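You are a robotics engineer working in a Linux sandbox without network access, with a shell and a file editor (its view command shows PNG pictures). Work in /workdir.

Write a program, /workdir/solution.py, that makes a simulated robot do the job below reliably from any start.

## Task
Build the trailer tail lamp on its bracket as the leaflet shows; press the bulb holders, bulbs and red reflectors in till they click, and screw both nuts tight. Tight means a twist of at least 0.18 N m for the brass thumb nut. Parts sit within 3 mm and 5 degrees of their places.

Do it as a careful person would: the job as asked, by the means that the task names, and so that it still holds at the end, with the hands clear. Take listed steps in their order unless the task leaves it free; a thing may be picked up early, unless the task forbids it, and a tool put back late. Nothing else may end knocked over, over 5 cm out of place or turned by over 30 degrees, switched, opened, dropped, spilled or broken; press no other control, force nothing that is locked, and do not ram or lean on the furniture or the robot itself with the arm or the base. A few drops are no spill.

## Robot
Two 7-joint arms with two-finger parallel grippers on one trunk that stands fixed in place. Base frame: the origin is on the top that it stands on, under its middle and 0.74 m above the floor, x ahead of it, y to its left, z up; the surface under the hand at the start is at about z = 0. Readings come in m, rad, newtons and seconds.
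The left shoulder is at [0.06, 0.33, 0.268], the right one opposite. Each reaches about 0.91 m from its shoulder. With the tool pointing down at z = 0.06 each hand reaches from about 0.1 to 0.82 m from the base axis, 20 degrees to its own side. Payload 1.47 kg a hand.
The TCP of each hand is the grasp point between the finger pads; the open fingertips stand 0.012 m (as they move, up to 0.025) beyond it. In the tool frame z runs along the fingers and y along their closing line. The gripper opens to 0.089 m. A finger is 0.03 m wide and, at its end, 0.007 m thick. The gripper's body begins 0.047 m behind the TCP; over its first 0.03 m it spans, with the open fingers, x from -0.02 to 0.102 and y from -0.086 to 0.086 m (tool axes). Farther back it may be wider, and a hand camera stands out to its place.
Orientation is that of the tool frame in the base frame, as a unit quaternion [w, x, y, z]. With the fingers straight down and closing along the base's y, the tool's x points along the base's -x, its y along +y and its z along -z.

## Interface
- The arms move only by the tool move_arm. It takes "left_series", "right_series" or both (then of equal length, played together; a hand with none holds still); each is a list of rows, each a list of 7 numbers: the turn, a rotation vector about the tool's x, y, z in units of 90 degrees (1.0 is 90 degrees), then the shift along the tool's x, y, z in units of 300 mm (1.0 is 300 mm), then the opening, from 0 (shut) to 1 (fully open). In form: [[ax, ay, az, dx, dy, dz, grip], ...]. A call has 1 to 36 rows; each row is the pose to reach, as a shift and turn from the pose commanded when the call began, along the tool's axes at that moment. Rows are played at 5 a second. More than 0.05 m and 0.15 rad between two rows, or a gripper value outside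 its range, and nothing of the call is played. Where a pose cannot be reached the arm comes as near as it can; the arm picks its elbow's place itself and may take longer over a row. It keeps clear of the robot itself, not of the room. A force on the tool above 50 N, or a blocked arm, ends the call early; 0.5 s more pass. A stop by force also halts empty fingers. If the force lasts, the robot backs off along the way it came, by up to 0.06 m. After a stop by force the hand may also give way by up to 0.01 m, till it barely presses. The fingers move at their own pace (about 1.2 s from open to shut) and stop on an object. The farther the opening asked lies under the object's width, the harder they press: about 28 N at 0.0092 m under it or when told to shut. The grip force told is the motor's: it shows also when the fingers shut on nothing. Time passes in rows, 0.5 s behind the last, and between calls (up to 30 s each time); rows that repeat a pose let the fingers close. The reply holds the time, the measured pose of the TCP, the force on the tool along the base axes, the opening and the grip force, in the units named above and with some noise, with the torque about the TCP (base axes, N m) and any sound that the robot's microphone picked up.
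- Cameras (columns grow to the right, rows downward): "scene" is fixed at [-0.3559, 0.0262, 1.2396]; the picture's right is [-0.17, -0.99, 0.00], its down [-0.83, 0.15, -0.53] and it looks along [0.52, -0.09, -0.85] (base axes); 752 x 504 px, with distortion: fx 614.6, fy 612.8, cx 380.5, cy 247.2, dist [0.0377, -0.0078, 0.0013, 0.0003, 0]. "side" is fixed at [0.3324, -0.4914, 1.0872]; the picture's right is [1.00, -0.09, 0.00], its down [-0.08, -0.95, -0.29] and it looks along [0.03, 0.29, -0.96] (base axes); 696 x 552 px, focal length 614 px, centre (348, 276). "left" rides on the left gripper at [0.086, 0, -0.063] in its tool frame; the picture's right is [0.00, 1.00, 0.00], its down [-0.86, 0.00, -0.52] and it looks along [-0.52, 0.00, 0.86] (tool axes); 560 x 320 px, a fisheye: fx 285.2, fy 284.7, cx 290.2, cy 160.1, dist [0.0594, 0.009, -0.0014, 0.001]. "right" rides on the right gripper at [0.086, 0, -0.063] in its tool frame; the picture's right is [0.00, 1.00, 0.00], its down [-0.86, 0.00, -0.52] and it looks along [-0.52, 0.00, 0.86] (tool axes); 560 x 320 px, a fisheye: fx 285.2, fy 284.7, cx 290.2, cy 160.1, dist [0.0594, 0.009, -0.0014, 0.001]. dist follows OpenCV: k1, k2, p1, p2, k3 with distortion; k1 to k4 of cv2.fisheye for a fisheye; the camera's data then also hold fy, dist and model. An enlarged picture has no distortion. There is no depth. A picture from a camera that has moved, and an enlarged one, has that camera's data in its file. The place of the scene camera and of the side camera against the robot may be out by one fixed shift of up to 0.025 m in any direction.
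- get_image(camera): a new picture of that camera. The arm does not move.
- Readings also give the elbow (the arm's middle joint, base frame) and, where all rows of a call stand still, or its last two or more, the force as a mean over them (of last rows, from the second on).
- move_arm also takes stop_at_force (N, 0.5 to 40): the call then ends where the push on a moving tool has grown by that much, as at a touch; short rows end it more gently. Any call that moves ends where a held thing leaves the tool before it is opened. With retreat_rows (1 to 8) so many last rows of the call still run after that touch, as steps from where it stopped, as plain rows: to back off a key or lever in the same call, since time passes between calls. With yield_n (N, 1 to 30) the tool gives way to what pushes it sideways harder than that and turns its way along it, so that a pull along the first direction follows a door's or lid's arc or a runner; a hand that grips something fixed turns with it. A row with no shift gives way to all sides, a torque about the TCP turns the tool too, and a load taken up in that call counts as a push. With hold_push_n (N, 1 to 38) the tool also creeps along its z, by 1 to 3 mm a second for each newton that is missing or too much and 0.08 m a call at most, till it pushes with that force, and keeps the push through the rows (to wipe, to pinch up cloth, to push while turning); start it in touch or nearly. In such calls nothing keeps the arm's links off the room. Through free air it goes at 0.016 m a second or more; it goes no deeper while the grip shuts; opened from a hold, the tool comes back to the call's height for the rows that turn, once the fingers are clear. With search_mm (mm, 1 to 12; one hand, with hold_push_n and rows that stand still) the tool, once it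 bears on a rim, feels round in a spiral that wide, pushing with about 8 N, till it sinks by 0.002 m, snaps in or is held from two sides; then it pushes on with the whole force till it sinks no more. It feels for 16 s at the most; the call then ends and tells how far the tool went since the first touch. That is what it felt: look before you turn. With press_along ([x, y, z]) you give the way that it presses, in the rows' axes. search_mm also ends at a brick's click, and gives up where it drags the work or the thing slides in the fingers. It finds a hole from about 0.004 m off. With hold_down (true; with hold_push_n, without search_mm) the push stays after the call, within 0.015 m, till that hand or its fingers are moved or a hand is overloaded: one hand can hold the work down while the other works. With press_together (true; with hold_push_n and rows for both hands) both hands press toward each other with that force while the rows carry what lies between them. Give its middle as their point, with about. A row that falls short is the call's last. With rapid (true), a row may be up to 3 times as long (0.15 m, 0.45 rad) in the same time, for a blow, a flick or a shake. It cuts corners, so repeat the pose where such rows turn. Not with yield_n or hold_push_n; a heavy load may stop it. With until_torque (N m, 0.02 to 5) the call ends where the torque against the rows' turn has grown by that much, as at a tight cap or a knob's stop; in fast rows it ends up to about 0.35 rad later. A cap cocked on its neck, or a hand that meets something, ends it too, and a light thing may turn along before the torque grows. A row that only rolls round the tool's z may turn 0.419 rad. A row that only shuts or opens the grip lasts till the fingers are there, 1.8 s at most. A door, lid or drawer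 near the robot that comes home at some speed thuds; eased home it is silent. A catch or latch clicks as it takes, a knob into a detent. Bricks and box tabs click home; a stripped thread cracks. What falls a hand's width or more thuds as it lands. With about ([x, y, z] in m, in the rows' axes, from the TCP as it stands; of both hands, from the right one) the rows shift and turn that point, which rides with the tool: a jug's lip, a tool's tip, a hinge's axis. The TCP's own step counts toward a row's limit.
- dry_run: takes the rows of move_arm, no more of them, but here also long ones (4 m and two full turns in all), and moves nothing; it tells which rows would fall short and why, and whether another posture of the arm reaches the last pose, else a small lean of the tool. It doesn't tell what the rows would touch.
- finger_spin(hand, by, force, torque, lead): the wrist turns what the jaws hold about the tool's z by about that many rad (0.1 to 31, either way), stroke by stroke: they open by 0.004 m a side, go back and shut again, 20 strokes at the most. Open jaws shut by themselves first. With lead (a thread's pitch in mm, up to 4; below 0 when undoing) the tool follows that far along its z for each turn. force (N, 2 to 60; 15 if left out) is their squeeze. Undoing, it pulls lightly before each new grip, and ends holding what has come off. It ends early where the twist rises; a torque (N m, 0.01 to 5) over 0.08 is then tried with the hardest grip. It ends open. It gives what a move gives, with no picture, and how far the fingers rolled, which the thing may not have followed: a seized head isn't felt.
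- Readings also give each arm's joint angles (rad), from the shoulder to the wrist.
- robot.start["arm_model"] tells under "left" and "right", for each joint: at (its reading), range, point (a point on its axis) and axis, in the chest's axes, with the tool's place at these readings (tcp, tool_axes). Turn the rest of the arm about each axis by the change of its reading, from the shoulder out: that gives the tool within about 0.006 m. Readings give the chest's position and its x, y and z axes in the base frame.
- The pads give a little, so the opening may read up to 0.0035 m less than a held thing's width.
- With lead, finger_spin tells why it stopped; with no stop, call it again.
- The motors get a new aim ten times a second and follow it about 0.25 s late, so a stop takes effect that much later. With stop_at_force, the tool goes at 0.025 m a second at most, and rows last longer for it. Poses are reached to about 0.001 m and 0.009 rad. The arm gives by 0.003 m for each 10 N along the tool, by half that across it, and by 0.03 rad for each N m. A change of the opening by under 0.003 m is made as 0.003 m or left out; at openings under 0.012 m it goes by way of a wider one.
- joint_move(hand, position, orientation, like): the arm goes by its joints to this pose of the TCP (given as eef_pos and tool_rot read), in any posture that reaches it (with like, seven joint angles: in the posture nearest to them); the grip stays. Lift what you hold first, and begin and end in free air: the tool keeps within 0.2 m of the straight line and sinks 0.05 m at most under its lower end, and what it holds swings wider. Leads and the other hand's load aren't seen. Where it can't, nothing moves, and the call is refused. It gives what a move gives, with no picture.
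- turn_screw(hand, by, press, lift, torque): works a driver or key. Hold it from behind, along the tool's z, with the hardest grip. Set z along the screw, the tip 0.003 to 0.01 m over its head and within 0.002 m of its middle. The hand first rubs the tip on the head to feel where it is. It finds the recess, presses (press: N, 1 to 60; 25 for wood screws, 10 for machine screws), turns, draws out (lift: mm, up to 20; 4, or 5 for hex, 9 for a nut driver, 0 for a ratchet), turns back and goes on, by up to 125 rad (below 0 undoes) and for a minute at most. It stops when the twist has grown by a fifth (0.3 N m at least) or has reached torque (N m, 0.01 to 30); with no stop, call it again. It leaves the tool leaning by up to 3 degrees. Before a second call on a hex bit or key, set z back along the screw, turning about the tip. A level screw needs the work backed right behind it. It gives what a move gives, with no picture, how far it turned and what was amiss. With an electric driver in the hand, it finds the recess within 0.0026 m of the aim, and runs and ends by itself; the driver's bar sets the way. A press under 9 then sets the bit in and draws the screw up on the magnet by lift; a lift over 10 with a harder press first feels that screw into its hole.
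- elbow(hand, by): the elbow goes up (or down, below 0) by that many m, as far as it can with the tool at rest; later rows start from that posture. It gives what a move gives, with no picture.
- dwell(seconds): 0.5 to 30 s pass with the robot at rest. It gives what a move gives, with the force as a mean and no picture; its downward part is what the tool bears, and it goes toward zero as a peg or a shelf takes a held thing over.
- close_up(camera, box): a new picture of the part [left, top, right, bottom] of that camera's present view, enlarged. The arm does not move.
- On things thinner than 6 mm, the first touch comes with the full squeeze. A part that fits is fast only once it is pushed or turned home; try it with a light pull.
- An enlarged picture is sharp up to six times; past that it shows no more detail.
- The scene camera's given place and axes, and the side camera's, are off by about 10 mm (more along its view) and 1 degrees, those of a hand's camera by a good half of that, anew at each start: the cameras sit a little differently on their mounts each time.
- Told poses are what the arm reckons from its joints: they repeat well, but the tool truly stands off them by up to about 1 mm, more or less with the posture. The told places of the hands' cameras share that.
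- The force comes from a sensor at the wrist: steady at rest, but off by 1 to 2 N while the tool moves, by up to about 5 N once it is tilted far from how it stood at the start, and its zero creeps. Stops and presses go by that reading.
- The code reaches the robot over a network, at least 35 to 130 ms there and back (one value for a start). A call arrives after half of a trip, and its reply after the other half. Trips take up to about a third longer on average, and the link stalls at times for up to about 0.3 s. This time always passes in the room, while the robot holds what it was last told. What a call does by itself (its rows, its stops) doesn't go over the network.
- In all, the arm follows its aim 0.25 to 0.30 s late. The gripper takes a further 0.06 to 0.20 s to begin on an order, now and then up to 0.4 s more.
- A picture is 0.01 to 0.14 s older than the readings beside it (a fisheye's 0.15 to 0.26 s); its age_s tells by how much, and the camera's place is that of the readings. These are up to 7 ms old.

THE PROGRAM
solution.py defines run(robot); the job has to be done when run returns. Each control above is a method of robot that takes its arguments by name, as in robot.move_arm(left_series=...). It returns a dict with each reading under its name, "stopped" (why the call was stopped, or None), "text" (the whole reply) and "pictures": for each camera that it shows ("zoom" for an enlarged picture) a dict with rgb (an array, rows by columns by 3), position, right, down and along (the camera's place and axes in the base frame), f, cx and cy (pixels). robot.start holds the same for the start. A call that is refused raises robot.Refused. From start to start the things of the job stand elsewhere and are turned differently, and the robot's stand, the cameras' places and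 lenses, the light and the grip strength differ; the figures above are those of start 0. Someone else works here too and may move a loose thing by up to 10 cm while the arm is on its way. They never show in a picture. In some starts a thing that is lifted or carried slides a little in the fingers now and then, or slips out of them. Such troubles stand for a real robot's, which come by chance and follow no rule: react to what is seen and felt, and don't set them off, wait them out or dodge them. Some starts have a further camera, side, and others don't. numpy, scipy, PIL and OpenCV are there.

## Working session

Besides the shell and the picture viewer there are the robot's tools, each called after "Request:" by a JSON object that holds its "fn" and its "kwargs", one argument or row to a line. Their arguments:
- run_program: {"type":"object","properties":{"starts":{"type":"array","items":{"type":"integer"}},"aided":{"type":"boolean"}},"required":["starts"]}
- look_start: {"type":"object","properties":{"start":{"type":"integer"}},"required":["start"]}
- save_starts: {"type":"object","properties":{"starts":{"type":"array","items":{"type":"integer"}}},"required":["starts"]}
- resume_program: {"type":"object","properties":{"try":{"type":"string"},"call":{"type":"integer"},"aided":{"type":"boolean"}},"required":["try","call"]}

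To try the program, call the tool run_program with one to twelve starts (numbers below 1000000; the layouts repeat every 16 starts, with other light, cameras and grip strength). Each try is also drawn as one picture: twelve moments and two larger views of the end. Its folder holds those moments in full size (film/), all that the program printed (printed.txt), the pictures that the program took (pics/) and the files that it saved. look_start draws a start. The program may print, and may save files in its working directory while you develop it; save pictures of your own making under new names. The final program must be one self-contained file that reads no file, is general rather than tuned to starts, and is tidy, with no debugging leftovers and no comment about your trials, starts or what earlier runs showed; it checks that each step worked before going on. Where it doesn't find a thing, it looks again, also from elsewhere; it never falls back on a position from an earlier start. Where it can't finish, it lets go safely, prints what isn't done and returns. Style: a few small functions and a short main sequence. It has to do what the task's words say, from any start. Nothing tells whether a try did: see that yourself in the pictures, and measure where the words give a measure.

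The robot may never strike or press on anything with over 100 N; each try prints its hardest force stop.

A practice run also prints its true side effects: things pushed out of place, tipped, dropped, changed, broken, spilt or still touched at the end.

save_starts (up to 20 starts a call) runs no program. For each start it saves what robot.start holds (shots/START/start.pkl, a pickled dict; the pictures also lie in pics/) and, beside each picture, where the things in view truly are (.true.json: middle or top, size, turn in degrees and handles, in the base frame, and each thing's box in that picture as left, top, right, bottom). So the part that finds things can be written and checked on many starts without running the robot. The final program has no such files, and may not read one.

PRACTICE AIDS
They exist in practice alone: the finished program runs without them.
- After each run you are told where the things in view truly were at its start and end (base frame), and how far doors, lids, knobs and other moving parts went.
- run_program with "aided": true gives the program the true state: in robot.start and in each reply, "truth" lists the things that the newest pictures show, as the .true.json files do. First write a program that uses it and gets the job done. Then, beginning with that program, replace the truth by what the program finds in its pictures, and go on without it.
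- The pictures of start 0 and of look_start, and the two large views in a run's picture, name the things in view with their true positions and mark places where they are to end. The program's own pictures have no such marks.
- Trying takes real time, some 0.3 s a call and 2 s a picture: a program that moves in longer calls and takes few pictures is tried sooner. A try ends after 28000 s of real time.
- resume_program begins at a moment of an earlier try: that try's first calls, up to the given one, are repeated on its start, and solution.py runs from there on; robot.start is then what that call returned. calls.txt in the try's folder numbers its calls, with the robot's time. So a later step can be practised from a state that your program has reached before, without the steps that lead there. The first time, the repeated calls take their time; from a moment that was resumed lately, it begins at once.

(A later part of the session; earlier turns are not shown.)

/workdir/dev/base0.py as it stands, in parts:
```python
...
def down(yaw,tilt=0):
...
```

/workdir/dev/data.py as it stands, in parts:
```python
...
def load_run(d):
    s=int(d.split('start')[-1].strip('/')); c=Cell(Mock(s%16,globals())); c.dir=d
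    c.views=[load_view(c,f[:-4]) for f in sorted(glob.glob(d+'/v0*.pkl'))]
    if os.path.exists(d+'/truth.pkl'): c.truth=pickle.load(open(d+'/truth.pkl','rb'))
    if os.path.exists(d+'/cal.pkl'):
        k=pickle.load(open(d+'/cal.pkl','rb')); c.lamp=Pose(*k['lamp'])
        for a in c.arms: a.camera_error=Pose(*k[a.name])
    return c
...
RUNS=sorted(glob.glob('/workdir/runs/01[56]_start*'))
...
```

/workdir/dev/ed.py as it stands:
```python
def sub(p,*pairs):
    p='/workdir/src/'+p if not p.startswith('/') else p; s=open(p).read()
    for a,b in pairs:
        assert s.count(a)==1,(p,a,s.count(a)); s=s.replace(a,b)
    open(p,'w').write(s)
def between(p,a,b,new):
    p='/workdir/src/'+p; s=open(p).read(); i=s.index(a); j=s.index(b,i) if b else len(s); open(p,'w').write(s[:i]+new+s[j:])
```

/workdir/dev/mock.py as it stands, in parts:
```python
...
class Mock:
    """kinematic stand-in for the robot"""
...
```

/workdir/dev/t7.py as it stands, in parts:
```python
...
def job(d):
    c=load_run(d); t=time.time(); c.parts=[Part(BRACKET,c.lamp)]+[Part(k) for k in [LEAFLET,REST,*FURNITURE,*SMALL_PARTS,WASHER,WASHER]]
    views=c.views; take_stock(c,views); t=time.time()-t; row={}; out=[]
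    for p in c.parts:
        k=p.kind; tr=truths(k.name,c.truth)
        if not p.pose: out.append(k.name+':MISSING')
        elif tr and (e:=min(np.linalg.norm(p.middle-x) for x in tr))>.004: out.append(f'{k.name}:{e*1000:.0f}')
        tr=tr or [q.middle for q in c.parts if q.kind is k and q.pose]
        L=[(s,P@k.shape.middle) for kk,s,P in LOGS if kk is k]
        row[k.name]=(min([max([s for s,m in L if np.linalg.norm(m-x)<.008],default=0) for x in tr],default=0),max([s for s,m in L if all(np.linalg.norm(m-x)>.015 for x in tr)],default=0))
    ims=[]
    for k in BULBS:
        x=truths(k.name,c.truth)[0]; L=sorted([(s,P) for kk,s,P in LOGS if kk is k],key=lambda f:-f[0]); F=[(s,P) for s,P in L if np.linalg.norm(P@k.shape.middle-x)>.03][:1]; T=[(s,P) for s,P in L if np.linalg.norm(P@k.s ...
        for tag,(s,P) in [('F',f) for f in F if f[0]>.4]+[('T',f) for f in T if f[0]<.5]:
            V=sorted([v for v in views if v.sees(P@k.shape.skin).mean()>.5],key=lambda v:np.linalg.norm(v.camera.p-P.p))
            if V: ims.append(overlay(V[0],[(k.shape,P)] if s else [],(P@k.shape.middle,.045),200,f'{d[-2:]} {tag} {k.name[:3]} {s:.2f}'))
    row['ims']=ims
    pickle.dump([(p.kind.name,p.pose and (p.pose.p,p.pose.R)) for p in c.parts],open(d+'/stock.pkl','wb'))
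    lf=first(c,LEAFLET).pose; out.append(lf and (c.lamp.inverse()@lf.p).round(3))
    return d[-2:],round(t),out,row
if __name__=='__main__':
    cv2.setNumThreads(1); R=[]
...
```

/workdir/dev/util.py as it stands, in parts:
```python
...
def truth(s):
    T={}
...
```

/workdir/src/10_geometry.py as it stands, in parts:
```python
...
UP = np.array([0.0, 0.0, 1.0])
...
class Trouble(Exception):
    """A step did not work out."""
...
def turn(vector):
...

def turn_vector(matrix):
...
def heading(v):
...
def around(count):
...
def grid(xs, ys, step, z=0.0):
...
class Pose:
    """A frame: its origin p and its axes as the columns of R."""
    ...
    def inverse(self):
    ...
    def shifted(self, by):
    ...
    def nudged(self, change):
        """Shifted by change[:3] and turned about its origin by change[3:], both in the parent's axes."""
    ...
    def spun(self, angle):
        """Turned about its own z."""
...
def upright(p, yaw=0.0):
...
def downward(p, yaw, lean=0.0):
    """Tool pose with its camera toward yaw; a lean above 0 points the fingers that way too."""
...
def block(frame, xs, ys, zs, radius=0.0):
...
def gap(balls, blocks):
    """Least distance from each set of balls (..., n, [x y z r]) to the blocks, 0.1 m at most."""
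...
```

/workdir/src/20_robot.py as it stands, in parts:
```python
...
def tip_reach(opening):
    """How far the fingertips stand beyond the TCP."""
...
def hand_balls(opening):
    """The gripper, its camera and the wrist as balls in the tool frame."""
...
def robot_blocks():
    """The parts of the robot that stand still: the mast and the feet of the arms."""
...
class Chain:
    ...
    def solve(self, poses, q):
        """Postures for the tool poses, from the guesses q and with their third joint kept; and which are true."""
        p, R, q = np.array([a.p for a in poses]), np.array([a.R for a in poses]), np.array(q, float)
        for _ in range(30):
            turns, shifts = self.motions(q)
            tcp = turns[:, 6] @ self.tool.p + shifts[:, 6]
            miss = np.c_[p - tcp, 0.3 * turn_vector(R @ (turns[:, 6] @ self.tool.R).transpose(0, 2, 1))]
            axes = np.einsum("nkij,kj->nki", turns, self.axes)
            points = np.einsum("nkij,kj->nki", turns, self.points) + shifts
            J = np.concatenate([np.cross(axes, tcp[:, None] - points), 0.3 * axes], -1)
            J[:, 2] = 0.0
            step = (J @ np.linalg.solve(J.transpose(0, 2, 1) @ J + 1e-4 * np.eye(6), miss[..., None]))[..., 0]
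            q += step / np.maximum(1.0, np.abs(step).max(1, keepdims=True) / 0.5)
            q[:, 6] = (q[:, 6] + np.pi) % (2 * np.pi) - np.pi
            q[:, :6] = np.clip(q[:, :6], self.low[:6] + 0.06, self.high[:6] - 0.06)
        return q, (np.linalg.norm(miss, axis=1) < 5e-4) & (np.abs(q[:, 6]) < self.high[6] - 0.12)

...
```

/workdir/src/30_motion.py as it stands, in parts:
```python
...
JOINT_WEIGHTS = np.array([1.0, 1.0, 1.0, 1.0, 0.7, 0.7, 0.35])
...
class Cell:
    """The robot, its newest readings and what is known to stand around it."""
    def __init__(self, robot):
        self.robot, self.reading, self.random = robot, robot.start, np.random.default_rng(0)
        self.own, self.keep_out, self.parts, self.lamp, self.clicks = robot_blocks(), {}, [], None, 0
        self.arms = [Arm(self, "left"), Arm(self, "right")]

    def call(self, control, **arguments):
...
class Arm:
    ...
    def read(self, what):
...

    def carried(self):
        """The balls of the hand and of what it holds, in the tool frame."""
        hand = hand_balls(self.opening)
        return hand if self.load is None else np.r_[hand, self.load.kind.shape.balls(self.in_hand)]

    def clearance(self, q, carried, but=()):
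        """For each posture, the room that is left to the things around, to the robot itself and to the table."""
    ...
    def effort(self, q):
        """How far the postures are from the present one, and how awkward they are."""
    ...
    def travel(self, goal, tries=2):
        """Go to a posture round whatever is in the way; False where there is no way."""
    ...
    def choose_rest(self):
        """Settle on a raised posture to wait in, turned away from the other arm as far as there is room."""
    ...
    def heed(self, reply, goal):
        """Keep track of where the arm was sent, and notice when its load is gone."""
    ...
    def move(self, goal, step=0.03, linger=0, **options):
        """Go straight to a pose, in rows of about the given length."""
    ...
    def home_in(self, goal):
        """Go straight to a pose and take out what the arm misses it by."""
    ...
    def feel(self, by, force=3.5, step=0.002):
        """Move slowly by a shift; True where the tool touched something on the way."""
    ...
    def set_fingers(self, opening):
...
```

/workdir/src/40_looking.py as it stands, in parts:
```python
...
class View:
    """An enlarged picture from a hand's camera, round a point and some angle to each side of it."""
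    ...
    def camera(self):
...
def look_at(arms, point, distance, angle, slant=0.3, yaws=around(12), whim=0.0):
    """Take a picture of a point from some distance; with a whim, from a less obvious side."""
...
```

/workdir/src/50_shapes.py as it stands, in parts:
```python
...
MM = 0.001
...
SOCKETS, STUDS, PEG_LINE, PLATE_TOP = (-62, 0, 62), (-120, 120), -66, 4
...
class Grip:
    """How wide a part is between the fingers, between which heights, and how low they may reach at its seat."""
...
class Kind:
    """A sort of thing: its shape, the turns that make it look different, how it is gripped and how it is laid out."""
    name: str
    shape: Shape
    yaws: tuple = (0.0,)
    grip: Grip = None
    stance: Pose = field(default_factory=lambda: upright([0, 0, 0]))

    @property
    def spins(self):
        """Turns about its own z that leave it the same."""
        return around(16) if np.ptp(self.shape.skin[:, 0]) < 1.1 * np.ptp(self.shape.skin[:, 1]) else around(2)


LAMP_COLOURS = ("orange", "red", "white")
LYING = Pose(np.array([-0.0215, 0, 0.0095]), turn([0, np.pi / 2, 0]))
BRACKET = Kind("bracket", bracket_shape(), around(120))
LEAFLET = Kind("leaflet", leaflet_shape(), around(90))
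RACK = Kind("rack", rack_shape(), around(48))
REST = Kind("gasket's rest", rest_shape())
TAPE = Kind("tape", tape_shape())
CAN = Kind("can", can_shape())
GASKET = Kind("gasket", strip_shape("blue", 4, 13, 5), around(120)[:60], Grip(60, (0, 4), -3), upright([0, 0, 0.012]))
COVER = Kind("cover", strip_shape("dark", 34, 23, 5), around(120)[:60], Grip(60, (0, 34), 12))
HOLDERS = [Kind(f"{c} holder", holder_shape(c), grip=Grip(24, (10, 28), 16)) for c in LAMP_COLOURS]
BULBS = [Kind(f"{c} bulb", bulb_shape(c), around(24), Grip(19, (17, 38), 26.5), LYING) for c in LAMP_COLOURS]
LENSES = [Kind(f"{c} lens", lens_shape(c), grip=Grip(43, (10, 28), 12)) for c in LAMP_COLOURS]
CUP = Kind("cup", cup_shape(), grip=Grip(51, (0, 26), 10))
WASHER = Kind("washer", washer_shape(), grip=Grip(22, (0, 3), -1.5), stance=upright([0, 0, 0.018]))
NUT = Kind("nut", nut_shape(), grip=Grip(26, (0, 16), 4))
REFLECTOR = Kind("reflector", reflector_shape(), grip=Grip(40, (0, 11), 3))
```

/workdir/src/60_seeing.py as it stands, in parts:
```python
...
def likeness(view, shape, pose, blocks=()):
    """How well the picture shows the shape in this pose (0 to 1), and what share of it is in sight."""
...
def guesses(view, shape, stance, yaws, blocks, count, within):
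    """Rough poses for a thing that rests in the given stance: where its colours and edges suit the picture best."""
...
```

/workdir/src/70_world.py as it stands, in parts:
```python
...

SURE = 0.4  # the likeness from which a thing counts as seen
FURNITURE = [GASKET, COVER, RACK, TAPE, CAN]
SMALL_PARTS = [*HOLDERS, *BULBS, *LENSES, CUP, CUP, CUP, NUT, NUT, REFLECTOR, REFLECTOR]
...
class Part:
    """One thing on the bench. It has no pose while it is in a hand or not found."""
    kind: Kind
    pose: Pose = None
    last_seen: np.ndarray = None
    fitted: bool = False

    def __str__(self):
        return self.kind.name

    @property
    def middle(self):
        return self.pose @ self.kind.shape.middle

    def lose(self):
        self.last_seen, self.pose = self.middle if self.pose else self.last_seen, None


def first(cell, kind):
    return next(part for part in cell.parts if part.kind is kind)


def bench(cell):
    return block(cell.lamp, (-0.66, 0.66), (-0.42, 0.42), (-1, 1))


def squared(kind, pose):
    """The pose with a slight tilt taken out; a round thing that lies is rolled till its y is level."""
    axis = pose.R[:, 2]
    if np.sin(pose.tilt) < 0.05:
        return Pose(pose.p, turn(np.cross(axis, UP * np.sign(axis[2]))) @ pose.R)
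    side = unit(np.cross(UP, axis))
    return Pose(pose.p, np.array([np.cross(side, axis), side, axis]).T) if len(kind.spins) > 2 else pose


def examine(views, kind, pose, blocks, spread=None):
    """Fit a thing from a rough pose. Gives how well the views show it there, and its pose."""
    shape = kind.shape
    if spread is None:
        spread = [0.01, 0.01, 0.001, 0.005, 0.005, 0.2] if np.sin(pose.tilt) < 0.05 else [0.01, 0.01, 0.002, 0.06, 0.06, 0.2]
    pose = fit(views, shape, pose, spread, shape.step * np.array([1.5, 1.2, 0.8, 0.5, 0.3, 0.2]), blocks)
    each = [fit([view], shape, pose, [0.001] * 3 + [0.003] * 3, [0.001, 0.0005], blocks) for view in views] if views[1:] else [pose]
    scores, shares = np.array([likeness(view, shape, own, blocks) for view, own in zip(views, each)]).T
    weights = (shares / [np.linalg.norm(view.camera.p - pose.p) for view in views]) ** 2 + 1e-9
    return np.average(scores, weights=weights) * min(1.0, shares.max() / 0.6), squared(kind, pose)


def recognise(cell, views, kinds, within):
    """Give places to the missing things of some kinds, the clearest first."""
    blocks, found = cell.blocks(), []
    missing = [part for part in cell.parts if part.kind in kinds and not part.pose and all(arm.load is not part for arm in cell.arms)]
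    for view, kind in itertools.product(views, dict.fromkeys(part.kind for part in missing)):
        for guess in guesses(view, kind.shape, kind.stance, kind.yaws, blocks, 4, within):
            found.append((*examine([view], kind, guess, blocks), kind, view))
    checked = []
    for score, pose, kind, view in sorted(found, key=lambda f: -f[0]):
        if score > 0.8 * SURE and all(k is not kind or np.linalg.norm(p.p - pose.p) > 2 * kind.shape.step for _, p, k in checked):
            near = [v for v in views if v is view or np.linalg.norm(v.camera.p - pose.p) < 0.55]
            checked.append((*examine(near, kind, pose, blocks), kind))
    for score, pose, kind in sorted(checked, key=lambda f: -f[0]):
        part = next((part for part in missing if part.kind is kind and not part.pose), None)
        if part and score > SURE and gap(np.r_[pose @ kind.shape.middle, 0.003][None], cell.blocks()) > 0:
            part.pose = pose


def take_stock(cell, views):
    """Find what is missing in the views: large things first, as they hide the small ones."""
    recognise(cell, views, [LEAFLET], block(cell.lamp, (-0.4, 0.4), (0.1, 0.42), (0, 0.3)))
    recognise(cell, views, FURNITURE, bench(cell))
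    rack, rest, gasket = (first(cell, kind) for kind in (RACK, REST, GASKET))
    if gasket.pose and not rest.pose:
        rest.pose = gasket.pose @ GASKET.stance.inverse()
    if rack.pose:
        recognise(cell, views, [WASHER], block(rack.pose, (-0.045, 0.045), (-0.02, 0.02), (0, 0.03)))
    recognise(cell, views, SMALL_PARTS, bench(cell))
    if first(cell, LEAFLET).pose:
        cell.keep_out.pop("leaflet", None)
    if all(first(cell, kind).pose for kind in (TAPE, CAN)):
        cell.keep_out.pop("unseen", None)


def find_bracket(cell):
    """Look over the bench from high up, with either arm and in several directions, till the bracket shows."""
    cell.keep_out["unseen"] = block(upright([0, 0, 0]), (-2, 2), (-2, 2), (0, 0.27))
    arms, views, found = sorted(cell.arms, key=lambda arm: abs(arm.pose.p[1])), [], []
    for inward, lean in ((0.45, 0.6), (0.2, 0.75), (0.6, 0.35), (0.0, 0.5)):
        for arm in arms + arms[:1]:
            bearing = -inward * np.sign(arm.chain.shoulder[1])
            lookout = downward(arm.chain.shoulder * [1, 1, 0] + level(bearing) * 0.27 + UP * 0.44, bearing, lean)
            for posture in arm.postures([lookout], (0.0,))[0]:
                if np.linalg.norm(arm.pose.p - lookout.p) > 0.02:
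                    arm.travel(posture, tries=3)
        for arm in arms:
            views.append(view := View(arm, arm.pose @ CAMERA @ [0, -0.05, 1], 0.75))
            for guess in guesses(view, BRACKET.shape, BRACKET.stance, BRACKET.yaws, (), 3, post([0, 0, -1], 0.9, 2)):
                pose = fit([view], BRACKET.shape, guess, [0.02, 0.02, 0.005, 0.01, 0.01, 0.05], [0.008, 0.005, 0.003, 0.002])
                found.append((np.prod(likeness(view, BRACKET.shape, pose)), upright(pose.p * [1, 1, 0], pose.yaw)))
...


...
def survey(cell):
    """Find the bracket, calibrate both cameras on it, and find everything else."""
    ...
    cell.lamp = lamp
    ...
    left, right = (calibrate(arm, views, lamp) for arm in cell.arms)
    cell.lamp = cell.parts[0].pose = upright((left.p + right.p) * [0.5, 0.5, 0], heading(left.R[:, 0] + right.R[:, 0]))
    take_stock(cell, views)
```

View /tmp/a.png

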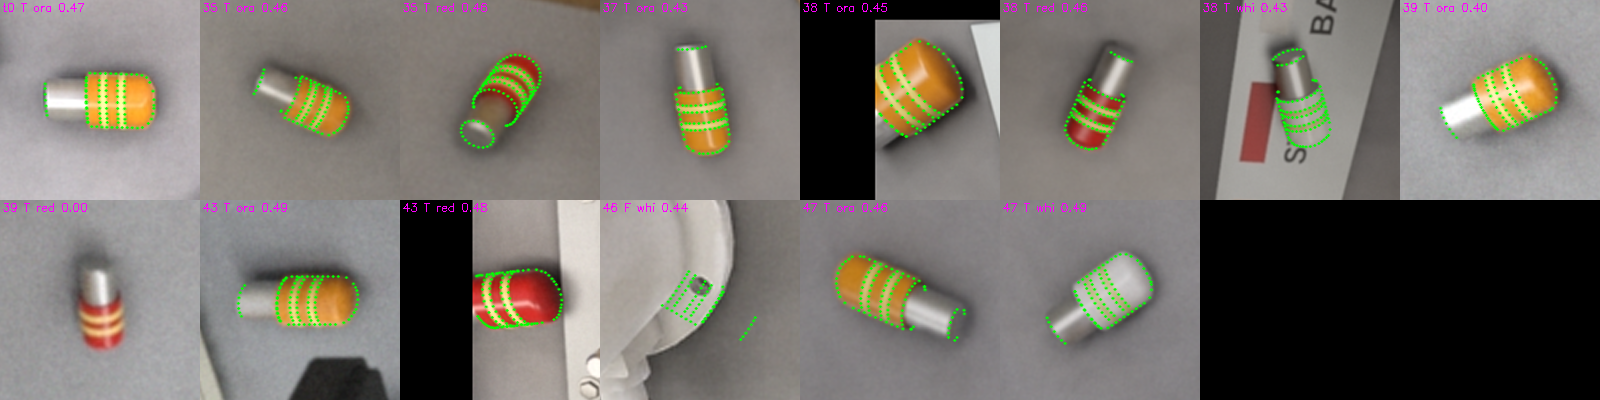

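```bash
cd /workdir/dev; python3 - <<'E'
from ed import *
sub('20_robot.py',('''            q += step / np.maximum''','''            if np.abs(step).max() < 1e-5:
                break
            q += step / np.maximum'''))
sub('50_shapes.py',('''    @property
    def spins(self):
        """Turns about its own z that leave it the same."""
        return around(16) if np.ptp(self.shape.skin[:, 0]) < 1.1 * np.ptp(self.shape.skin[:, 1]) else around(2)
''','''    @property
    def round(self):
        return all(solid.radius for solid in self.shape.solids)

    def alike(self, pose):
        """The poses in which it would look the same and have the same side down."""
        return [pose.spun(a) for a in around(1 if abs(pose.R[2, 2]) < 0.9 else 16 if self.round else 2)]

    def resting(self, tilt):
        """Its pose on the bench when it is tipped over by an angle."""
        pose = Pose(np.zeros(3), turn([0, tilt, 0]))
        return pose.shifted(-(pose @ self.shape.middle) * [1, 1, 0] - UP * (pose @ self.shape.skin)[:, 2].min())
'''),('''LYING = Pose(np.array([-0.0215, 0, 0.0095]), turn([0, np.pi / 2, 0]))''','''LYING = Pose(np.array([-21.5, 0, 9.5]) * MM, turn([0, np.pi / 2, 0]))'''),('Grip(22, (0, 3), -1.5)','Grip(22, (0, 3), -2.5)'))
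sub('30_motion.py',('''        self.own, self.keep_out, self.parts, self.lamp, self.clicks = robot_blocks(), {}, [], None, 0
''','''        self.own, self.keep_out, self.lamp, self.parts, self.hunches, self.clicks = robot_blocks(), {}, None, [], [], 0
'''),('''    def carried(self):''','''    @property
    def force(self):
        return self.read("mean force" if f"{self.name}_mean force" in self.cell.reading else "contact_force")

    def carried(self):'''))
sub('70_world.py',('SURE = 0.4  # the likeness from which a thing counts as seen','SURE, HUNCH = 0.55, 0.3  # the likeness from which a thing counts as seen, or as worth a closer look'),
('''    fitted: bool = False
''','''    handled: bool = False
    fitted: bool = False
'''),
('''        self.last_seen, self.pose = self.middle if self.pose else self.last_seen, None
''','''        self.last_seen, self.pose = self.middle if self.pose else self.last_seen, None

    def stances(self):
        """The ways in which it may rest, each with the turns to try. Once handled, it may have fallen over."""
        kind = self.kind
        if not self.handled:
            return [(kind.stance, kind.yaws)]
        if not kind.round:
            return [(kind.resting(0), kind.yaws), (upright([0, 0, 0.015]), kind.yaws)]
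        return [(kind.resting(0), (0,)), (kind.resting(np.pi / 2), around(24)), (kind.resting(np.pi), (0,))]
'''),('if len(kind.spins) > 2 else pose','if kind.round else pose'),
('''    if spread is None:
        spread = [0.01, 0.01, 0.001, 0.005, 0.005, 0.2] if np.sin(pose.tilt) < 0.05 else [0.01, 0.01, 0.002, 0.06, 0.06, 0.2]
''','''    if spread is None and np.sin(pose.tilt) < 0.05:
        spread = [0.01, 0.01, 0.001, 0.005, 0.005, 1e-4 if kind.round else 0.2]
    spread = spread or [0.01, 0.01, 0.002, 0.06, 0.06, 0.2]
'''))
between('70_world.py','def recognise','def find_bracket','''def recognise(cell, views, kinds, within):
    """Give places to the missing things of some kinds, the clearest first; doubtful ones are kept as hunches."""
    blocks, found, checked = cell.blocks(), [], []
    missing = [part for part in cell.parts if part.kind in kinds and not part.pose and all(arm.load is not part for arm in cell.arms)]
    for view, part in itertools.product(views, {(part.kind, part.handled): part for part in missing}.values()):
        for stance, yaws in part.stances():
            for guess in guesses(view, part.kind.shape, stance, yaws, blocks, 4, within):
                found.append((*examine([view], part.kind, guess, blocks), part.kind, view))
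    for score, pose, kind, view in sorted(found, key=lambda f: -f[0]):
        if score > HUNCH and all(k is not kind or np.linalg.norm(p.p - pose.p) > 2 * kind.shape.step for _, p, k in checked):
            near = [v for v in views if v is view or np.linalg.norm(v.camera.p - pose.p) < 0.55]
            checked.append((*examine(near, kind, pose, blocks), kind))
    for score, pose, kind in sorted(checked, key=lambda f: -f[0]):
        part, middle = next((part for part in missing if part.kind is kind and not part.pose), None), pose @ kind.shape.middle
        if part and within.distance(middle) < 0 < gap(np.r_[middle, 0.003][None], cell.own + cell.blocks()):
            if score > SURE:
                part.pose = pose
            elif score > HUNCH:
                cell.hunches.append((score, kind, middle))


def take_stock(cell, views):
    """Find what is missing in the views: large things first, as they hide the small ones."""
    recognise(cell, views, [LEAFLET], block(cell.lamp, (-0.4, 0.4), (0.1, 0.42), (0, 0.3)))
    recognise(cell, views, FURNITURE, bench(cell))
    rack, rest, gasket = (first(cell, kind) for kind in (RACK, REST, GASKET))
    if gasket.pose and not rest.pose:
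        rest.pose = gasket.pose @ GASKET.stance.inverse()
    views = [view for view in views if np.linalg.norm(view.camera.p - view.point) < 0.6]
    if rack.pose:
        recognise(cell, views, [WASHER], block(rack.pose, (-0.045, 0.045), (-0.02, 0.02), (0, 0.03)))
    recognise(cell, views, SMALL_PARTS + [part.kind for part in cell.parts if part.handled], bench(cell))
    if first(cell, LEAFLET).pose:
        cell.keep_out.pop("leaflet", None)
    if all(first(cell, kind).pose for kind in (TAPE, CAN)):
        cell.keep_out.pop("unseen", None)


def places_to_look(cell, part):
    """Where to look for a part, from how far and how widely: at hunches, where it was last seen, and all over."""
    points = cell.lamp @ grid((-0.54, 0.54), (-0.3, 0.3), 0.18)
    start = cell.lamp.p if part.last_seen is None else part.last_seen * [1, 1, 0]
    points = [start] * 2 + sorted(points[points[:, 0] > -0.2], key=lambda point: np.linalg.norm(point - start))
    size = np.ptp(part.kind.shape.skin, axis=0).max()
    for point in points * 2:
        for _ in range(3):
            hunches = [h for h in cell.hunches if h[1] is part.kind and gap(np.r_[h[2], 0][None], cell.blocks()) > 0]
            if hunches:
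                place = max(hunches, key=lambda h: h[0])[2]
                yield place * [1, 1, 0], 0.22 + 0.6 * size, 0.25 + size
                cell.hunches = [h for h in cell.hunches if h[1] is not part.kind or np.linalg.norm(h[2] - place) > 0.03]
        yield point, 0.3 + 0.4 * size, 0.55


def look_for(cell, part):
    """Take new pictures, from changing sides, till a missing part shows."""
    for count, (point, distance, angle) in enumerate(places_to_look(cell, part)):
        if part.pose:
            return
        view = look_at(cell.arms, point, distance, angle, whim=min(2.0, 0.7 * count))
        if view:
            take_stock(cell, [view])
    if not part.pose:
        raise Trouble(f"the {part} is nowhere to be seen")


''')
sub('70_world.py',('''    take_stock(cell, views)


''','''    take_stock(cell, views)
    for part in cell.parts:
        if part.kind is not REST:
            look_for(cell, part)


''') if False else ('''heading(left.R[:, 0] + right.R[:, 0]))
    take_stock(cell, views)
''','''heading(left.R[:, 0] + right.R[:, 0]))
    take_stock(cell, views)
    for part in cell.parts:
        if part.kind is not REST:
            look_for(cell, part)
'''))
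E
cat > ../src/80_planning.py <<'E'
# ---------------------------------------------------------------- choosing how to move a part

HOVER = 0.07


@dataclass
class Plan:
    """One pick and place: which arm, how it holds the part, and its postures above both ends."""
    cost: float
    arm: Arm
    hold: Pose
    opening: float
    source: Pose
    target: Pose
    above_source: np.ndarray
    above_target: np.ndarray


def slant(tool):
    return np.pi - tool.tilt


def floor_under(kind, pose):
    """The part's pose above the lowest level that the fingertips may reach beside it."""
    heights = (pose @ kind.shape.skin)[:, 2]
    margin = min(0.002, np.ptp(heights) / 5)
    return pose.shifted(-UP * max(margin, heights.min() + min(kind.grip.lowest, margin)))


def holds(kind, floors):
    """Tool poses in a part's frame that grip it well and keep the fingertips above the floors, each with a cost."""
    line, length = np.linspace(*kind.grip.band, 16)[:, None] * UP, np.ptp(kind.grip.band)
    offsets = grid((-0.012, 0.012), (-0.015, 0.028), 0.0005)[:, [0, 2, 1]]
    for lean in around(32)[:17]:
        axes = downward([0, 0, 0], 0, lean).R
        tips = line.mean(0) + offsets @ axes.T
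        corners = tips[:, None] + np.outer([-0.015, 0.015], axes[:, 0])
        clear = np.all([(floor @ corners)[..., 2].min(1) > -1e-6 for floor in floors], 0)
        across, _, ahead = np.moveaxis((line - tips[:, None]) @ axes, -1, 0)
        covered = length * ((np.abs(across) < 0.013) & (ahead < -0.0005)).mean(1) * clear
        k = np.argmax(covered + clear * (0.05 * offsets[:, 2] - 0.1 * np.abs(offsets[:, 0])))
        if covered[k] > min(0.005, 0.4 * length):
            hold = Pose(tips[k] - tip_reach(kind.grip.width) * axes[:, 2], axes)
            cost = max(0.0, 1 - covered[k] / min(length, 0.012)) + 20 * abs(offsets[k, 0])
            yield from [(cost, hold), (cost, hold.spun(np.pi))]


def reach(arm, tools, backs, openings, but):
    """At which of the tool poses an arm can work, coming from some way back: numbers, costs, and postures back there."""
    q, numbers = arm.postures(tools)
    if not len(q):
        return numbers, np.zeros(0), q
    hand = np.concatenate([hand_balls(opening) for opening in openings])
    hand[hand[:, 3] > 0.01, 3] += 0.004
    true, rooms, deep = np.ones(len(q), bool), [arm.clearance(q, hand, but)], q
    for share in (0.1, 0.4, 1.0):
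        q, solved = arm.chain.solve([tools[k].shifted(share * backs[k]) for k in numbers], q)
        true &= solved & (np.abs(q - deep).max(1) < 1.0)
        rooms.append(arm.clearance(q, hand, but))
    true &= (np.min(rooms, 0) > [0.0003, 0.001, -0.0005]).all(1)
    tight = np.clip(1 - np.min(rooms[1:], 0)[:, :2] / [0.007, 0.02], 0, 1) ** 2 @ [1.5, 1.0]
    limits = np.minimum(deep - arm.chain.low, arm.chain.high - deep).min(1)
    cost = tight + 0.3 * np.abs(deep[:, 2]) + 0.05 * deep[:, 4] ** 2 + 2 * np.maximum(0, 0.35 - limits) + np.maximum(0, 0.9 - deep[:, 3])
    return numbers[true], cost[true], q[true]


def plan_move(cell, part, targets, extra, floor, rise, steepest, whim):
    """The best way to bring a part to one of the target poses, which all have the same side down; or None."""
    kind, sources, best = part.kind, part.kind.alike(part.pose), None
    options = []
    for cost, hold in holds(kind, [floor_under(kind, part.pose), floor]):
        slants = slant(part.pose @ hold), slant(targets[0] @ hold)
        if slants[0] < 1.25 and slants[1] < steepest:
            cost += slants[0] ** 2 + (1.25 * slants[1] / steepest) ** 2
            options += [(cost + narrow + 0.3 * arm.resting + whim * cell.random.random(), arm, hold, kind.grip.width + play)
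                        for narrow, play in ((0.0, 0.018), (0.7, 0.009)) for arm in cell.arms]
    for cost, arm, hold, opening in sorted(options, key=lambda option: option[0]):
        if best and cost > best.cost - 0.25:
            break
        tools = [source @ hold for source in sources]
        i, taking, start = reach(arm, tools, [-HOVER * tool.R[:, 2] for tool in tools], (opening, kind.grip.width), [part])
        if len(i):
            k, placing, end = reach(arm, [t @ hold for t in targets], [UP * rise] * len(targets), (kind.grip.width + 0.009,), [part])
            total = cost + taking[:, None] + placing + extra[k] + 0.06 * np.linalg.norm((start[:, None] - end) * JOINT_WEIGHTS, axis=2)
            total += whim * cell.random.random((len(i), 1)) + whim * cell.random.random(len(k))
            if len(k) and (not best or total.min() < best.cost):
                a, b = np.unravel_index(np.argmin(total), total.shape)
                best = Plan(total[a, b], arm, hold, opening, sources[i[a]], targets[k[b]], start[a], end[b])
    return best


def plan_fitting(cell, part, step, whim):
    """A move straight to the part's seat, or None."""
    targets = part.kind.alike(step.seat(cell.lamp).shifted(UP * step.play))
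    floor = upright([0, 0, -part.kind.grip.lowest])
    return plan_move(cell, part, targets, np.zeros(len(targets)), floor, step.entry + 0.03 - step.play, 0.62, whim)


def free_spots(cell, part, seat):
    """Open places on the bench, near the part and easy for an arm that can also work at the seat; with costs."""
    spots = cell.lamp @ grid((-0.58, 0.58), (-0.33, 0.33), 0.02)
    size = np.ptp(part.kind.shape.skin, axis=0).max() / 2
    room = gap(np.c_[spots, np.full(len(spots), size)][:, None], [*cell.own, *cell.blocks([part]), *cell.keep_out.values()])
    reaches = [np.linalg.norm(np.r_[[seat.p], spots][:, :2] - arm.chain.shoulder[:2], axis=1) for arm in cell.arms]
    awkward = np.maximum(np.abs(np.array(reaches) - 0.46) - 0.17, 0)
    cost = 8 * (awkward[:, 1:] + awkward[:, :1]).min(0) + 20 * np.maximum(0, 0.06 - room) + 100 * (room < 0.012)
    cost += 1.5 * np.linalg.norm(spots - part.middle, axis=1) + np.linalg.norm(spots - seat.p, axis=1)
    for _ in range(24):
        k = np.argmin(cost)
        if cost[k] < 100:
            yield spots[k], cost[k]
        cost[np.linalg.norm(spots - spots[k], axis=1) < 0.07] = np.inf


def plan_relay(cell, part, step, whim):
    """A move to an open place: standing, where it can be fitted from; failing that, lying on its side."""
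    kind, spots = part.kind, list(free_spots(cell, part, step.seat(cell.lamp)))
    for tilt in (0, np.pi / 2) if kind.round else (0,):
        stance = kind.resting(tilt)
        for group in [spots[k:k + 6] for k in range(0, len(spots), 6)]:
            targets = [upright(spot, yaw) @ stance for spot, _ in group for yaw in around(12)]
            plan = plan_move(cell, part, targets, np.repeat([cost for _, cost in group], 12), floor_under(kind, stance), 0.06, 1.25, whim)
            if plan:
                here, part.pose = part.pose, plan.target
                onward, part.pose = tilt or plan_fitting(cell, part, step, 0.0), here
                if onward:
                    return plan
    raise Trouble(f"no arm can take the {part} from where it lies")


def plan_next(cell, part, step, whim):
    """The next move for a part, and whether it leads to the seat."""
    plan = plan_fitting(cell, part, step, whim)
    return (plan, True) if plan else (plan_relay(cell, part, step, whim), False)


E
cat > ../src/85_handling.py <<'E'
# ---------------------------------------------------------------- handling the parts

def go(arm, posture):
    if not arm.travel(posture, tries=3):
        raise Trouble(f"the {arm.name} arm finds no way")


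def look_close(arm, kind, pose):
    return View(arm, pose @ kind.shape.middle, 0.4 if kind.round else 0.7)


def pick_up(cell, part, plan):
    """Look at the part from just above, grip it and lift it. False where it is not where the plan has it."""
    arm, kind = plan.arm, part.kind
    arm.set_fingers(plan.opening)
    go(arm, plan.above_source)
    view = look_close(arm, kind, plan.source)
    score, pose = examine([view], kind, plan.source, cell.blocks([part]))
    if score < 0.8 * SURE:
        part.lose()
        take_stock(cell, [view])
        return False
    part.pose = pose
    if np.abs(pose @ kind.shape.skin - plan.source @ kind.shape.skin).max() > 0.005:
        return False
    tool, way = pose @ plan.hold, (pose @ plan.hold).R[:, 2]
    arm.home_in(tool.shifted(-0.05 * way))
    if arm.feel(0.05 * way, 5, 0.005) and (tool.p - arm.pose.p) @ way > 0.002:
        arm.move(tool.shifted(-HOVER * way))
        raise Trouble(f"the fingers met something beside the {part}")
    arm.set_fingers(0)
    if abs(arm.opening + 0.0005 - kind.grip.width) > 0.003:
        arm.set_fingers(plan.opening)
        arm.move(tool.shifted(-HOVER * way))
        raise Trouble(f"the fingers did not close on the {part}")
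    arm.load, arm.in_hand = part, plan.hold.inverse().shifted((tool.p - arm.pose.p) @ tool.R * [1, 0, 1])
    part.pose, part.handled = None, True
    arm.move(tool.shifted(UP * 0.06), 0.015)
    return True


def check_load(arm):
    """Take a picture of what the hand holds and see how it sits in the fingers now."""
    kind, tool = arm.load.kind, arm.pose
    view = View(arm, tool @ arm.in_hand @ kind.shape.middle, 0.7)
    reaches = np.array([3, 2, 1.5, 1, 0.6, 0.4]) * MM
    pose = fit([view], kind.shape, tool @ arm.in_hand, [0.002, 0.0003, 0.001, 0.003, 0.02, 0.003], reaches, axes=tool.R)
    if likeness(view, kind.shape, pose)[0] > HUNCH:
        arm.in_hand = tool.inverse() @ pose
    return view


def lamp_in(view, blocks):
    """The bracket's pose as the arm that took the view has to reckon it, just here."""
    cell = view.arm.cell
    spread, reaches = [0.001, 0.001, 0.0005, 0.002, 0.002, 0.003], np.array([2, 1.5, 1, 0.6, 0.5]) * MM
    return fit([view], BRACKET.shape, cell.lamp, spread, reaches, cell.blocks([first(cell, BRACKET)]) + blocks)


def let_go(arm):
    part, arm.load = arm.load, None
    part.pose = squared(part.kind, arm.pose @ arm.in_hand)
    arm.set_fingers(part.kind.grip.width + 0.009)
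    arm.move(arm.aim.shifted(UP * HOVER), 0.015)


def set_down(arm, target):
    """Lower the load onto the bench in the target pose, and let go."""
    part = arm.load
    arm.move((target @ arm.in_hand.inverse()).shifted(UP * 0.02))
    if not arm.feel(-UP * 0.03, 2.5, 0.0015):
        raise Trouble(f"the {part} did not meet the bench")
    let_go(arm)
    part.pose = target


def insert(arm, step, target):
    """Lower the load into its seat, feeling round for the way in where it catches; and let go."""
    cell, part = arm.cell, arm.load
    for attempt in range(3):
        view = check_load(arm)
        lamp = lamp_in(view, part.kind.shape.blocks(arm.pose @ arm.in_hand))
        seat = Pose(step.seat(lamp).p, turn(UP * (lamp.yaw - cell.lamp.yaw)) @ target.R)
        tool = seat @ arm.in_hand.inverse()
        arm.home_in(tool.shifted(UP * (step.entry + 0.008)))
        arm.feel(-UP * (step.entry + 0.012))
        if arm.pose.p[2] - tool.p[2] > step.play:
            arm.move(arm.aim, linger=2, hold_push_n=8, search_mm=3 + attempt, press_along=(-UP @ arm.aim.R).tolist())
        if arm.pose.p[2] - tool.p[2] < step.play:
            let_go(arm)
            part.pose = seat
            return
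        arm.move(tool.shifted(UP * (step.entry + 0.03)), 0.012)
    raise Trouble(f"the {part} does not go into its seat")


def check_seat(arm, part, step):
    """Look at a part that should be in its seat, and take its pose from the picture."""
    cell, kind = arm.cell, part.kind
    view, spread = look_close(arm, kind, part.pose), [0.0006, 0.0006, 0.003, 0.02, 0.02, 1e-4 if kind.round else 0.01]
    fits = [examine([view], kind, part.pose.shifted(UP * z), cell.blocks([part]), spread) for z in {0.0, step.play - 0.002, step.entry}]
    score, part.pose = max(fits, key=lambda f: f[0])
    if score < HUNCH:
        part.lose()


def work_above(cell, part, height, opening):
    """Bring an empty hand upright over a part that is in its seat; gives the arm and the tool pose at that height."""
    tools, found = [downward([*part.pose.p[:2], height + tip_reach(opening)], yaw) for yaw in around(16)], []
    for arm in cell.arms:
        numbers, costs, postures = reach(arm, tools, [UP * 0.05] * 16, (opening,), [part])
        found += zip(costs + arm.effort(postures) + 0.5 * arm.resting, [arm] * len(costs), numbers, postures)
    for _, arm, k, posture in sorted(found, key=lambda f: f[0])[:4]:
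        arm.set_fingers(opening)
        if arm.travel(posture):
            return arm, tools[k]
    raise Trouble(f"no arm can work above the {part}")


def press_home(cell, part, step):
    """Push on the part with the fingertips, harder and harder, till it clicks."""
    top = step.seat(cell.lamp).p[2] + part.kind.shape.skin[:, 2].max()
    arm, tool = work_above(cell, part, top, step.fingers)
    arm.home_in(tool.shifted(UP * (step.entry + 0.003)))
    clicks, zero = cell.clicks, arm.force
    if arm.feel(-UP * (step.entry + 0.008), 3) and arm.pose.p[2] - tool.p[2] < step.play + 0.001:
        touch = arm.pose
        for push in (5, 10, 15, 20, 25, 30, 35, 39, 42):
            force = arm.force - zero
            yielding = (arm.aim.p - touch.p) / max(force[2], 8.0) * (push - force[2])  # the arm bends outward under load
            shift = (touch.p - arm.pose.p + 0.00015 * force + yielding) * [1, 1, 0] - UP * 0.0003 * (push - force[2])
            reply = arm.move(arm.aim.nudged(np.r_[np.clip(shift, -0.003, 0.003), turn_vector(touch.R @ arm.pose.R.T)]), 0.001, linger=2)
            if cell.clicks > clicks or reply["stopped"]:
                break
        arm.move(touch, 0.004)
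    arm.move(tool.shifted(UP * HOVER))
    part.clicked |= cell.clicks > clicks
    return arm


def screw_tight(cell, part, step):
    """Spin the nut down its stud till the twist reaches its mark."""
    arm, tool = work_above(cell, part, step.seat(cell.lamp).p[2] + 0.014, 0.036)
    arm.move(tool.shifted(UP * 0.02))
    for count in range(6):
        arm.home_in(tool.shifted(-UP * min(0.0025 * count, 0.007)))
        reply = arm.heed(cell.call("finger_spin", hand=arm.name, by=4 * np.pi, lead=1.25, torque=0.25), None)
        arm.asked, tool = arm.opening, Pose(tool.p, downward(tool.p, arm.pose.yaw).R)
        if "rose to the torque" in reply["text"]:
            part.clicked = True
            break
    arm.move(arm.aim.shifted(UP * HOVER), 0.015)
    return arm


def recover(cell, plan):
    """After a trouble: note what has slipped away, and put what is still held back where it came from."""
    for arm in [arm for arm in cell.arms if arm.load]:
        try:
            arm.heed(cell.call("dwell", seconds=0.5), arm.aim)
            arm.move(arm.aim.shifted(UP * max(0.0, 0.13 - arm.aim.p[2])))
            go(arm, plan.above_source)
            check_load(arm)
            set_down(arm, plan.source)
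        except Slipped:
            arm.load.last_seen, arm.load = arm.pose @ arm.in_hand.p, None
            arm.move(arm.aim.shifted(UP * 0.05))


E
cat > ../src/89_main.py <<'E'
# ---------------------------------------------------------------- the job

class Step:
    """Where a part belongs on the bracket, how far above that it may first touch, and how far it goes in freely (mm)."""

    def __init__(self, kind, place, entry, play, finish=None, fingers=0):
        self.kind, self.place, self.finish = kind, np.array(place) * MM, finish
        self.entry, self.play, self.fingers = entry * MM, play * MM, fingers * MM

    def seat(self, lamp):
        return lamp @ upright(self.place)

    def holds(self, lamp, part, height):
        """Whether the part is in this seat, no more than some height above home."""
        if not part.pose:
            return False
        pose = self.seat(lamp).inverse() @ part.pose
        return np.hypot(*pose.p[:2]) < 0.003 and -0.003 < pose.p[2] < height and pose.tilt < 0.085


STEPS = [Step(GASKET, (0, 0, 14), 56, 5),
         *[Step(kind, (x, 0, 4.5), 14, 7, press_home, 12) for kind, x in zip(HOLDERS, SOCKETS)],
         *[Step(CUP, (x, 0, 18), 15, 3) for x in SOCKETS],
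         *[Step(kind, (x, 0, 20.5), 24, 5, press_home) for kind, x in zip(BULBS, SOCKETS)],
         *[Step(kind, (x, 0, 37), 27, 3.5) for kind, x in zip(LENSES, SOCKETS)],
         Step(COVER, (0, 0, 18), 58, 3),
         *[Step(WASHER, (x, 0, 52), 18, 6) for x in STUDS],
         *[Step(NUT, (x, 0, 55), 15, 10, screw_tight) for x in STUDS],
         *[Step(REFLECTOR, (x, PEG_LINE, 4), 7, 4, press_home, 16) for x in STUDS]]


def install(cell, step):
    """Get one part into its seat and fast there, however many moves and second tries that takes."""
    spare = [part for part in cell.parts if part.kind is step.kind and not part.fitted]
    part = min(spare, key=lambda part: np.linalg.norm(part.middle - step.seat(cell.lamp).p) if part.pose else np.inf)
    plan, troubles = None, 0
    for _ in range(16):
        try:
            look_for(cell, part)
            if not step.holds(cell.lamp, part, step.play + 0.001):
                plan, fitting = plan_next(cell, part, step, 0.3 * troubles)
                if pick_up(cell, part, plan):
                    go(plan.arm, plan.above_target)
                    clicks = cell.clicks
                    if fitting:
                        insert(plan.arm, step, plan.target)
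                        check_seat(plan.arm, part, step)
                    else:
                        check_load(plan.arm)
                        set_down(plan.arm, plan.target)
                    part.clicked = fitting and cell.clicks > clicks
            elif step.finish and not part.clicked:
                check_seat(step.finish(cell, part, step), part, step)
            else:
                part.pose, part.fitted = step.seat(cell.lamp), True
                return
        except Trouble as trouble:
            print(f"{trouble}; trying again")
            troubles += 1
            recover(cell, plan)
    raise Trouble(f"the {part} could not be fitted")


def run(robot):
    cell, left = Cell(robot), list(STEPS)
    try:
        survey(cell)
        while left:
            install(cell, left[0])
            left.pop(0)
        print("The lamp is built.")
    except (Trouble, robot.Refused) as trouble:
        print(f"Stopped: {trouble}. Not fitted: {', '.join(step.kind.name for step in left)}.")
    for arm in cell.arms:
        if arm.rest is not None and not arm.resting:
            arm.travel(arm.rest)
E
sed -i 's/    fitted: bool = False/    clicked: bool = False\n    fitted: bool = False/' ../src/70_world.py
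cat > t20.py <<'E'
"""planner on recorded layouts"""
exec(open('data.py').read()); import time,sys
from multiprocessing import Pool
def world(d):
    s=int(d.split('start')[-1]); c=Cell(Mock(s%16,globals())); c.lamp=Pose(*pickle.load(open(d+'/cal.pkl','rb'))['lamp'])
    c.parts=[Part(BRACKET,c.lamp)]+[Part(k) for k in [LEAFLET,REST,*FURNITURE,*SMALL_PARTS,WASHER,WASHER]]; T=pickle.load(open(d+'/truth.pkl','rb'))
    for p,(n,P) in zip(c.parts,pickle.load(open(d+'/stock.pkl','rb'))):
        p.pose=P and Pose(*P)
        if 'bulb' in n:
            t=[t for t in T if t['name']==n.replace(' ',' lamp ')][0]
            if not P or np.linalg.norm(p.middle-t['centre'])>.01: p.pose=upright(np.array(t['centre'])-[0,0,.0095],np.radians(t['yaw']))@LYING
    lf=c.parts[1]
    if (c.lamp.inverse()@lf.pose.p)[1]>.3: lf.pose=c.lamp@upright([-.069,.176,0])
    c.keep_out={"wall": block(c.lamp, (-2, 2), (0.39, 1), (0, 2))}
    for a in c.arms: a.choose_rest()
    return c
def job(d):
    c=world(d); out=[]; t0=time.time()
    for st in STEPS:
        part=min([p for p in c.parts if p.kind is st.kind and not p.fitted],key=lambda p:np.linalg.norm(p.middle-st.seat(c.lamp).p)); s=st.kind.name.split()[-1][:4]; t=time.time()
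        try:
            for k in range(4):
                plan,fitting=plan_next(c,part,st,0); a=plan.arm; s+=f' {a.name[0]}{plan.cost:.1f}'+(f'/{slant(plan.source@plan.hold):.1f}' if slant(plan.source@plan.hold)>.05 else '')+(f'\\{slant(plan.target@plan.hold):.1f}' if slant(plan.target@plan.hold)>.05 else '')
                a.set_fingers(plan.opening); go(a,plan.above_source); a.move(plan.source@plan.hold); a.set_fingers(st.kind.grip.width); a.load,a.in_hand,part.pose=part,plan.hold.inverse(),None
                a.move(a.aim.shifted(UP*.06)); go(a,plan.above_target); a.move(plan.target@plan.hold); let_go(a); part.pose=plan.target
                if fitting: break
            else: s+=' LOOP'
            part.pose=st.seat(c.lamp)
            if st.finish is press_home: work_above(c,part,part.pose.p[2]+st.kind.shape.skin[:,2].max(),st.fingers)
            if st.finish is screw_tight: work_above(c,part,part.pose.p[2]+.014,.036)
        except Trouble as e:
            s+=f' FAIL({e}) at {part.pose and part.pose.p.round(3)}'
            for a in c.arms: a.load=None
        part.pose,part.fitted=st.seat(c.lamp),True; out.append(s+(f' [{time.time()-t:.0f}s]' if time.time()-t>10 else ''))
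    return d[-2:],round(time.time()-t0),'; '.join(out)
if __name__=='__main__':
    with Pool(2,maxtasksperchild=1) as p:
        for r in p.imap(job,[r for r in RUNS if r[-2:] in sys.argv[1:]] or RUNS): print(*r,flush=True)
E
export OMP_NUM_THREADS=1 OPENBLAS_NUM_THREADS=1; timeout 570 python3 t20.py t0 34 2>&1 | tail -40
```

```text
t0 40 gask l0.4; hold l2.5/0.6\0.6; hold l0.1; hold l1.4/0.2\0.2 [13s]; cup r0.4; cup r0.1; cup r0.1; bulb r2.6/0.8\0.8 r1.6/0.4\0.4; bulb l1.2/0.4\0.4 r2.3/0.6\1.0 r0.3; bulb r2.3/0.8\0.8 r0.2; lens l0.4; lens r0.4; lens r0.1; cove r0.1; wash r0.0; wash r0.1; nut r1.7/0.4\0.4; nut r1.5/0.4\0.4; refl r0.9/0.2\0.2; refl r0.4
34 22 gask l0.3; hold l2.7/0.4\0.4; hold l0.1; hold l0.2; cup l0.0; cup r1.3/0.4\0.4; cup r0.3; bulb l2.3/0.8\0.8 l0.2; bulb l2.3/0.6\1.0 l0.2; bulb l2.5/0.8\0.8 l0.3; lens l0.8/0.2\0.2; lens l1.1/0.4\0.4; lens l0.0; cove l0.0; wash l0.0; wash l0.1; nut l0.1; nut l0.2; refl l0.4; refl l0.6
```

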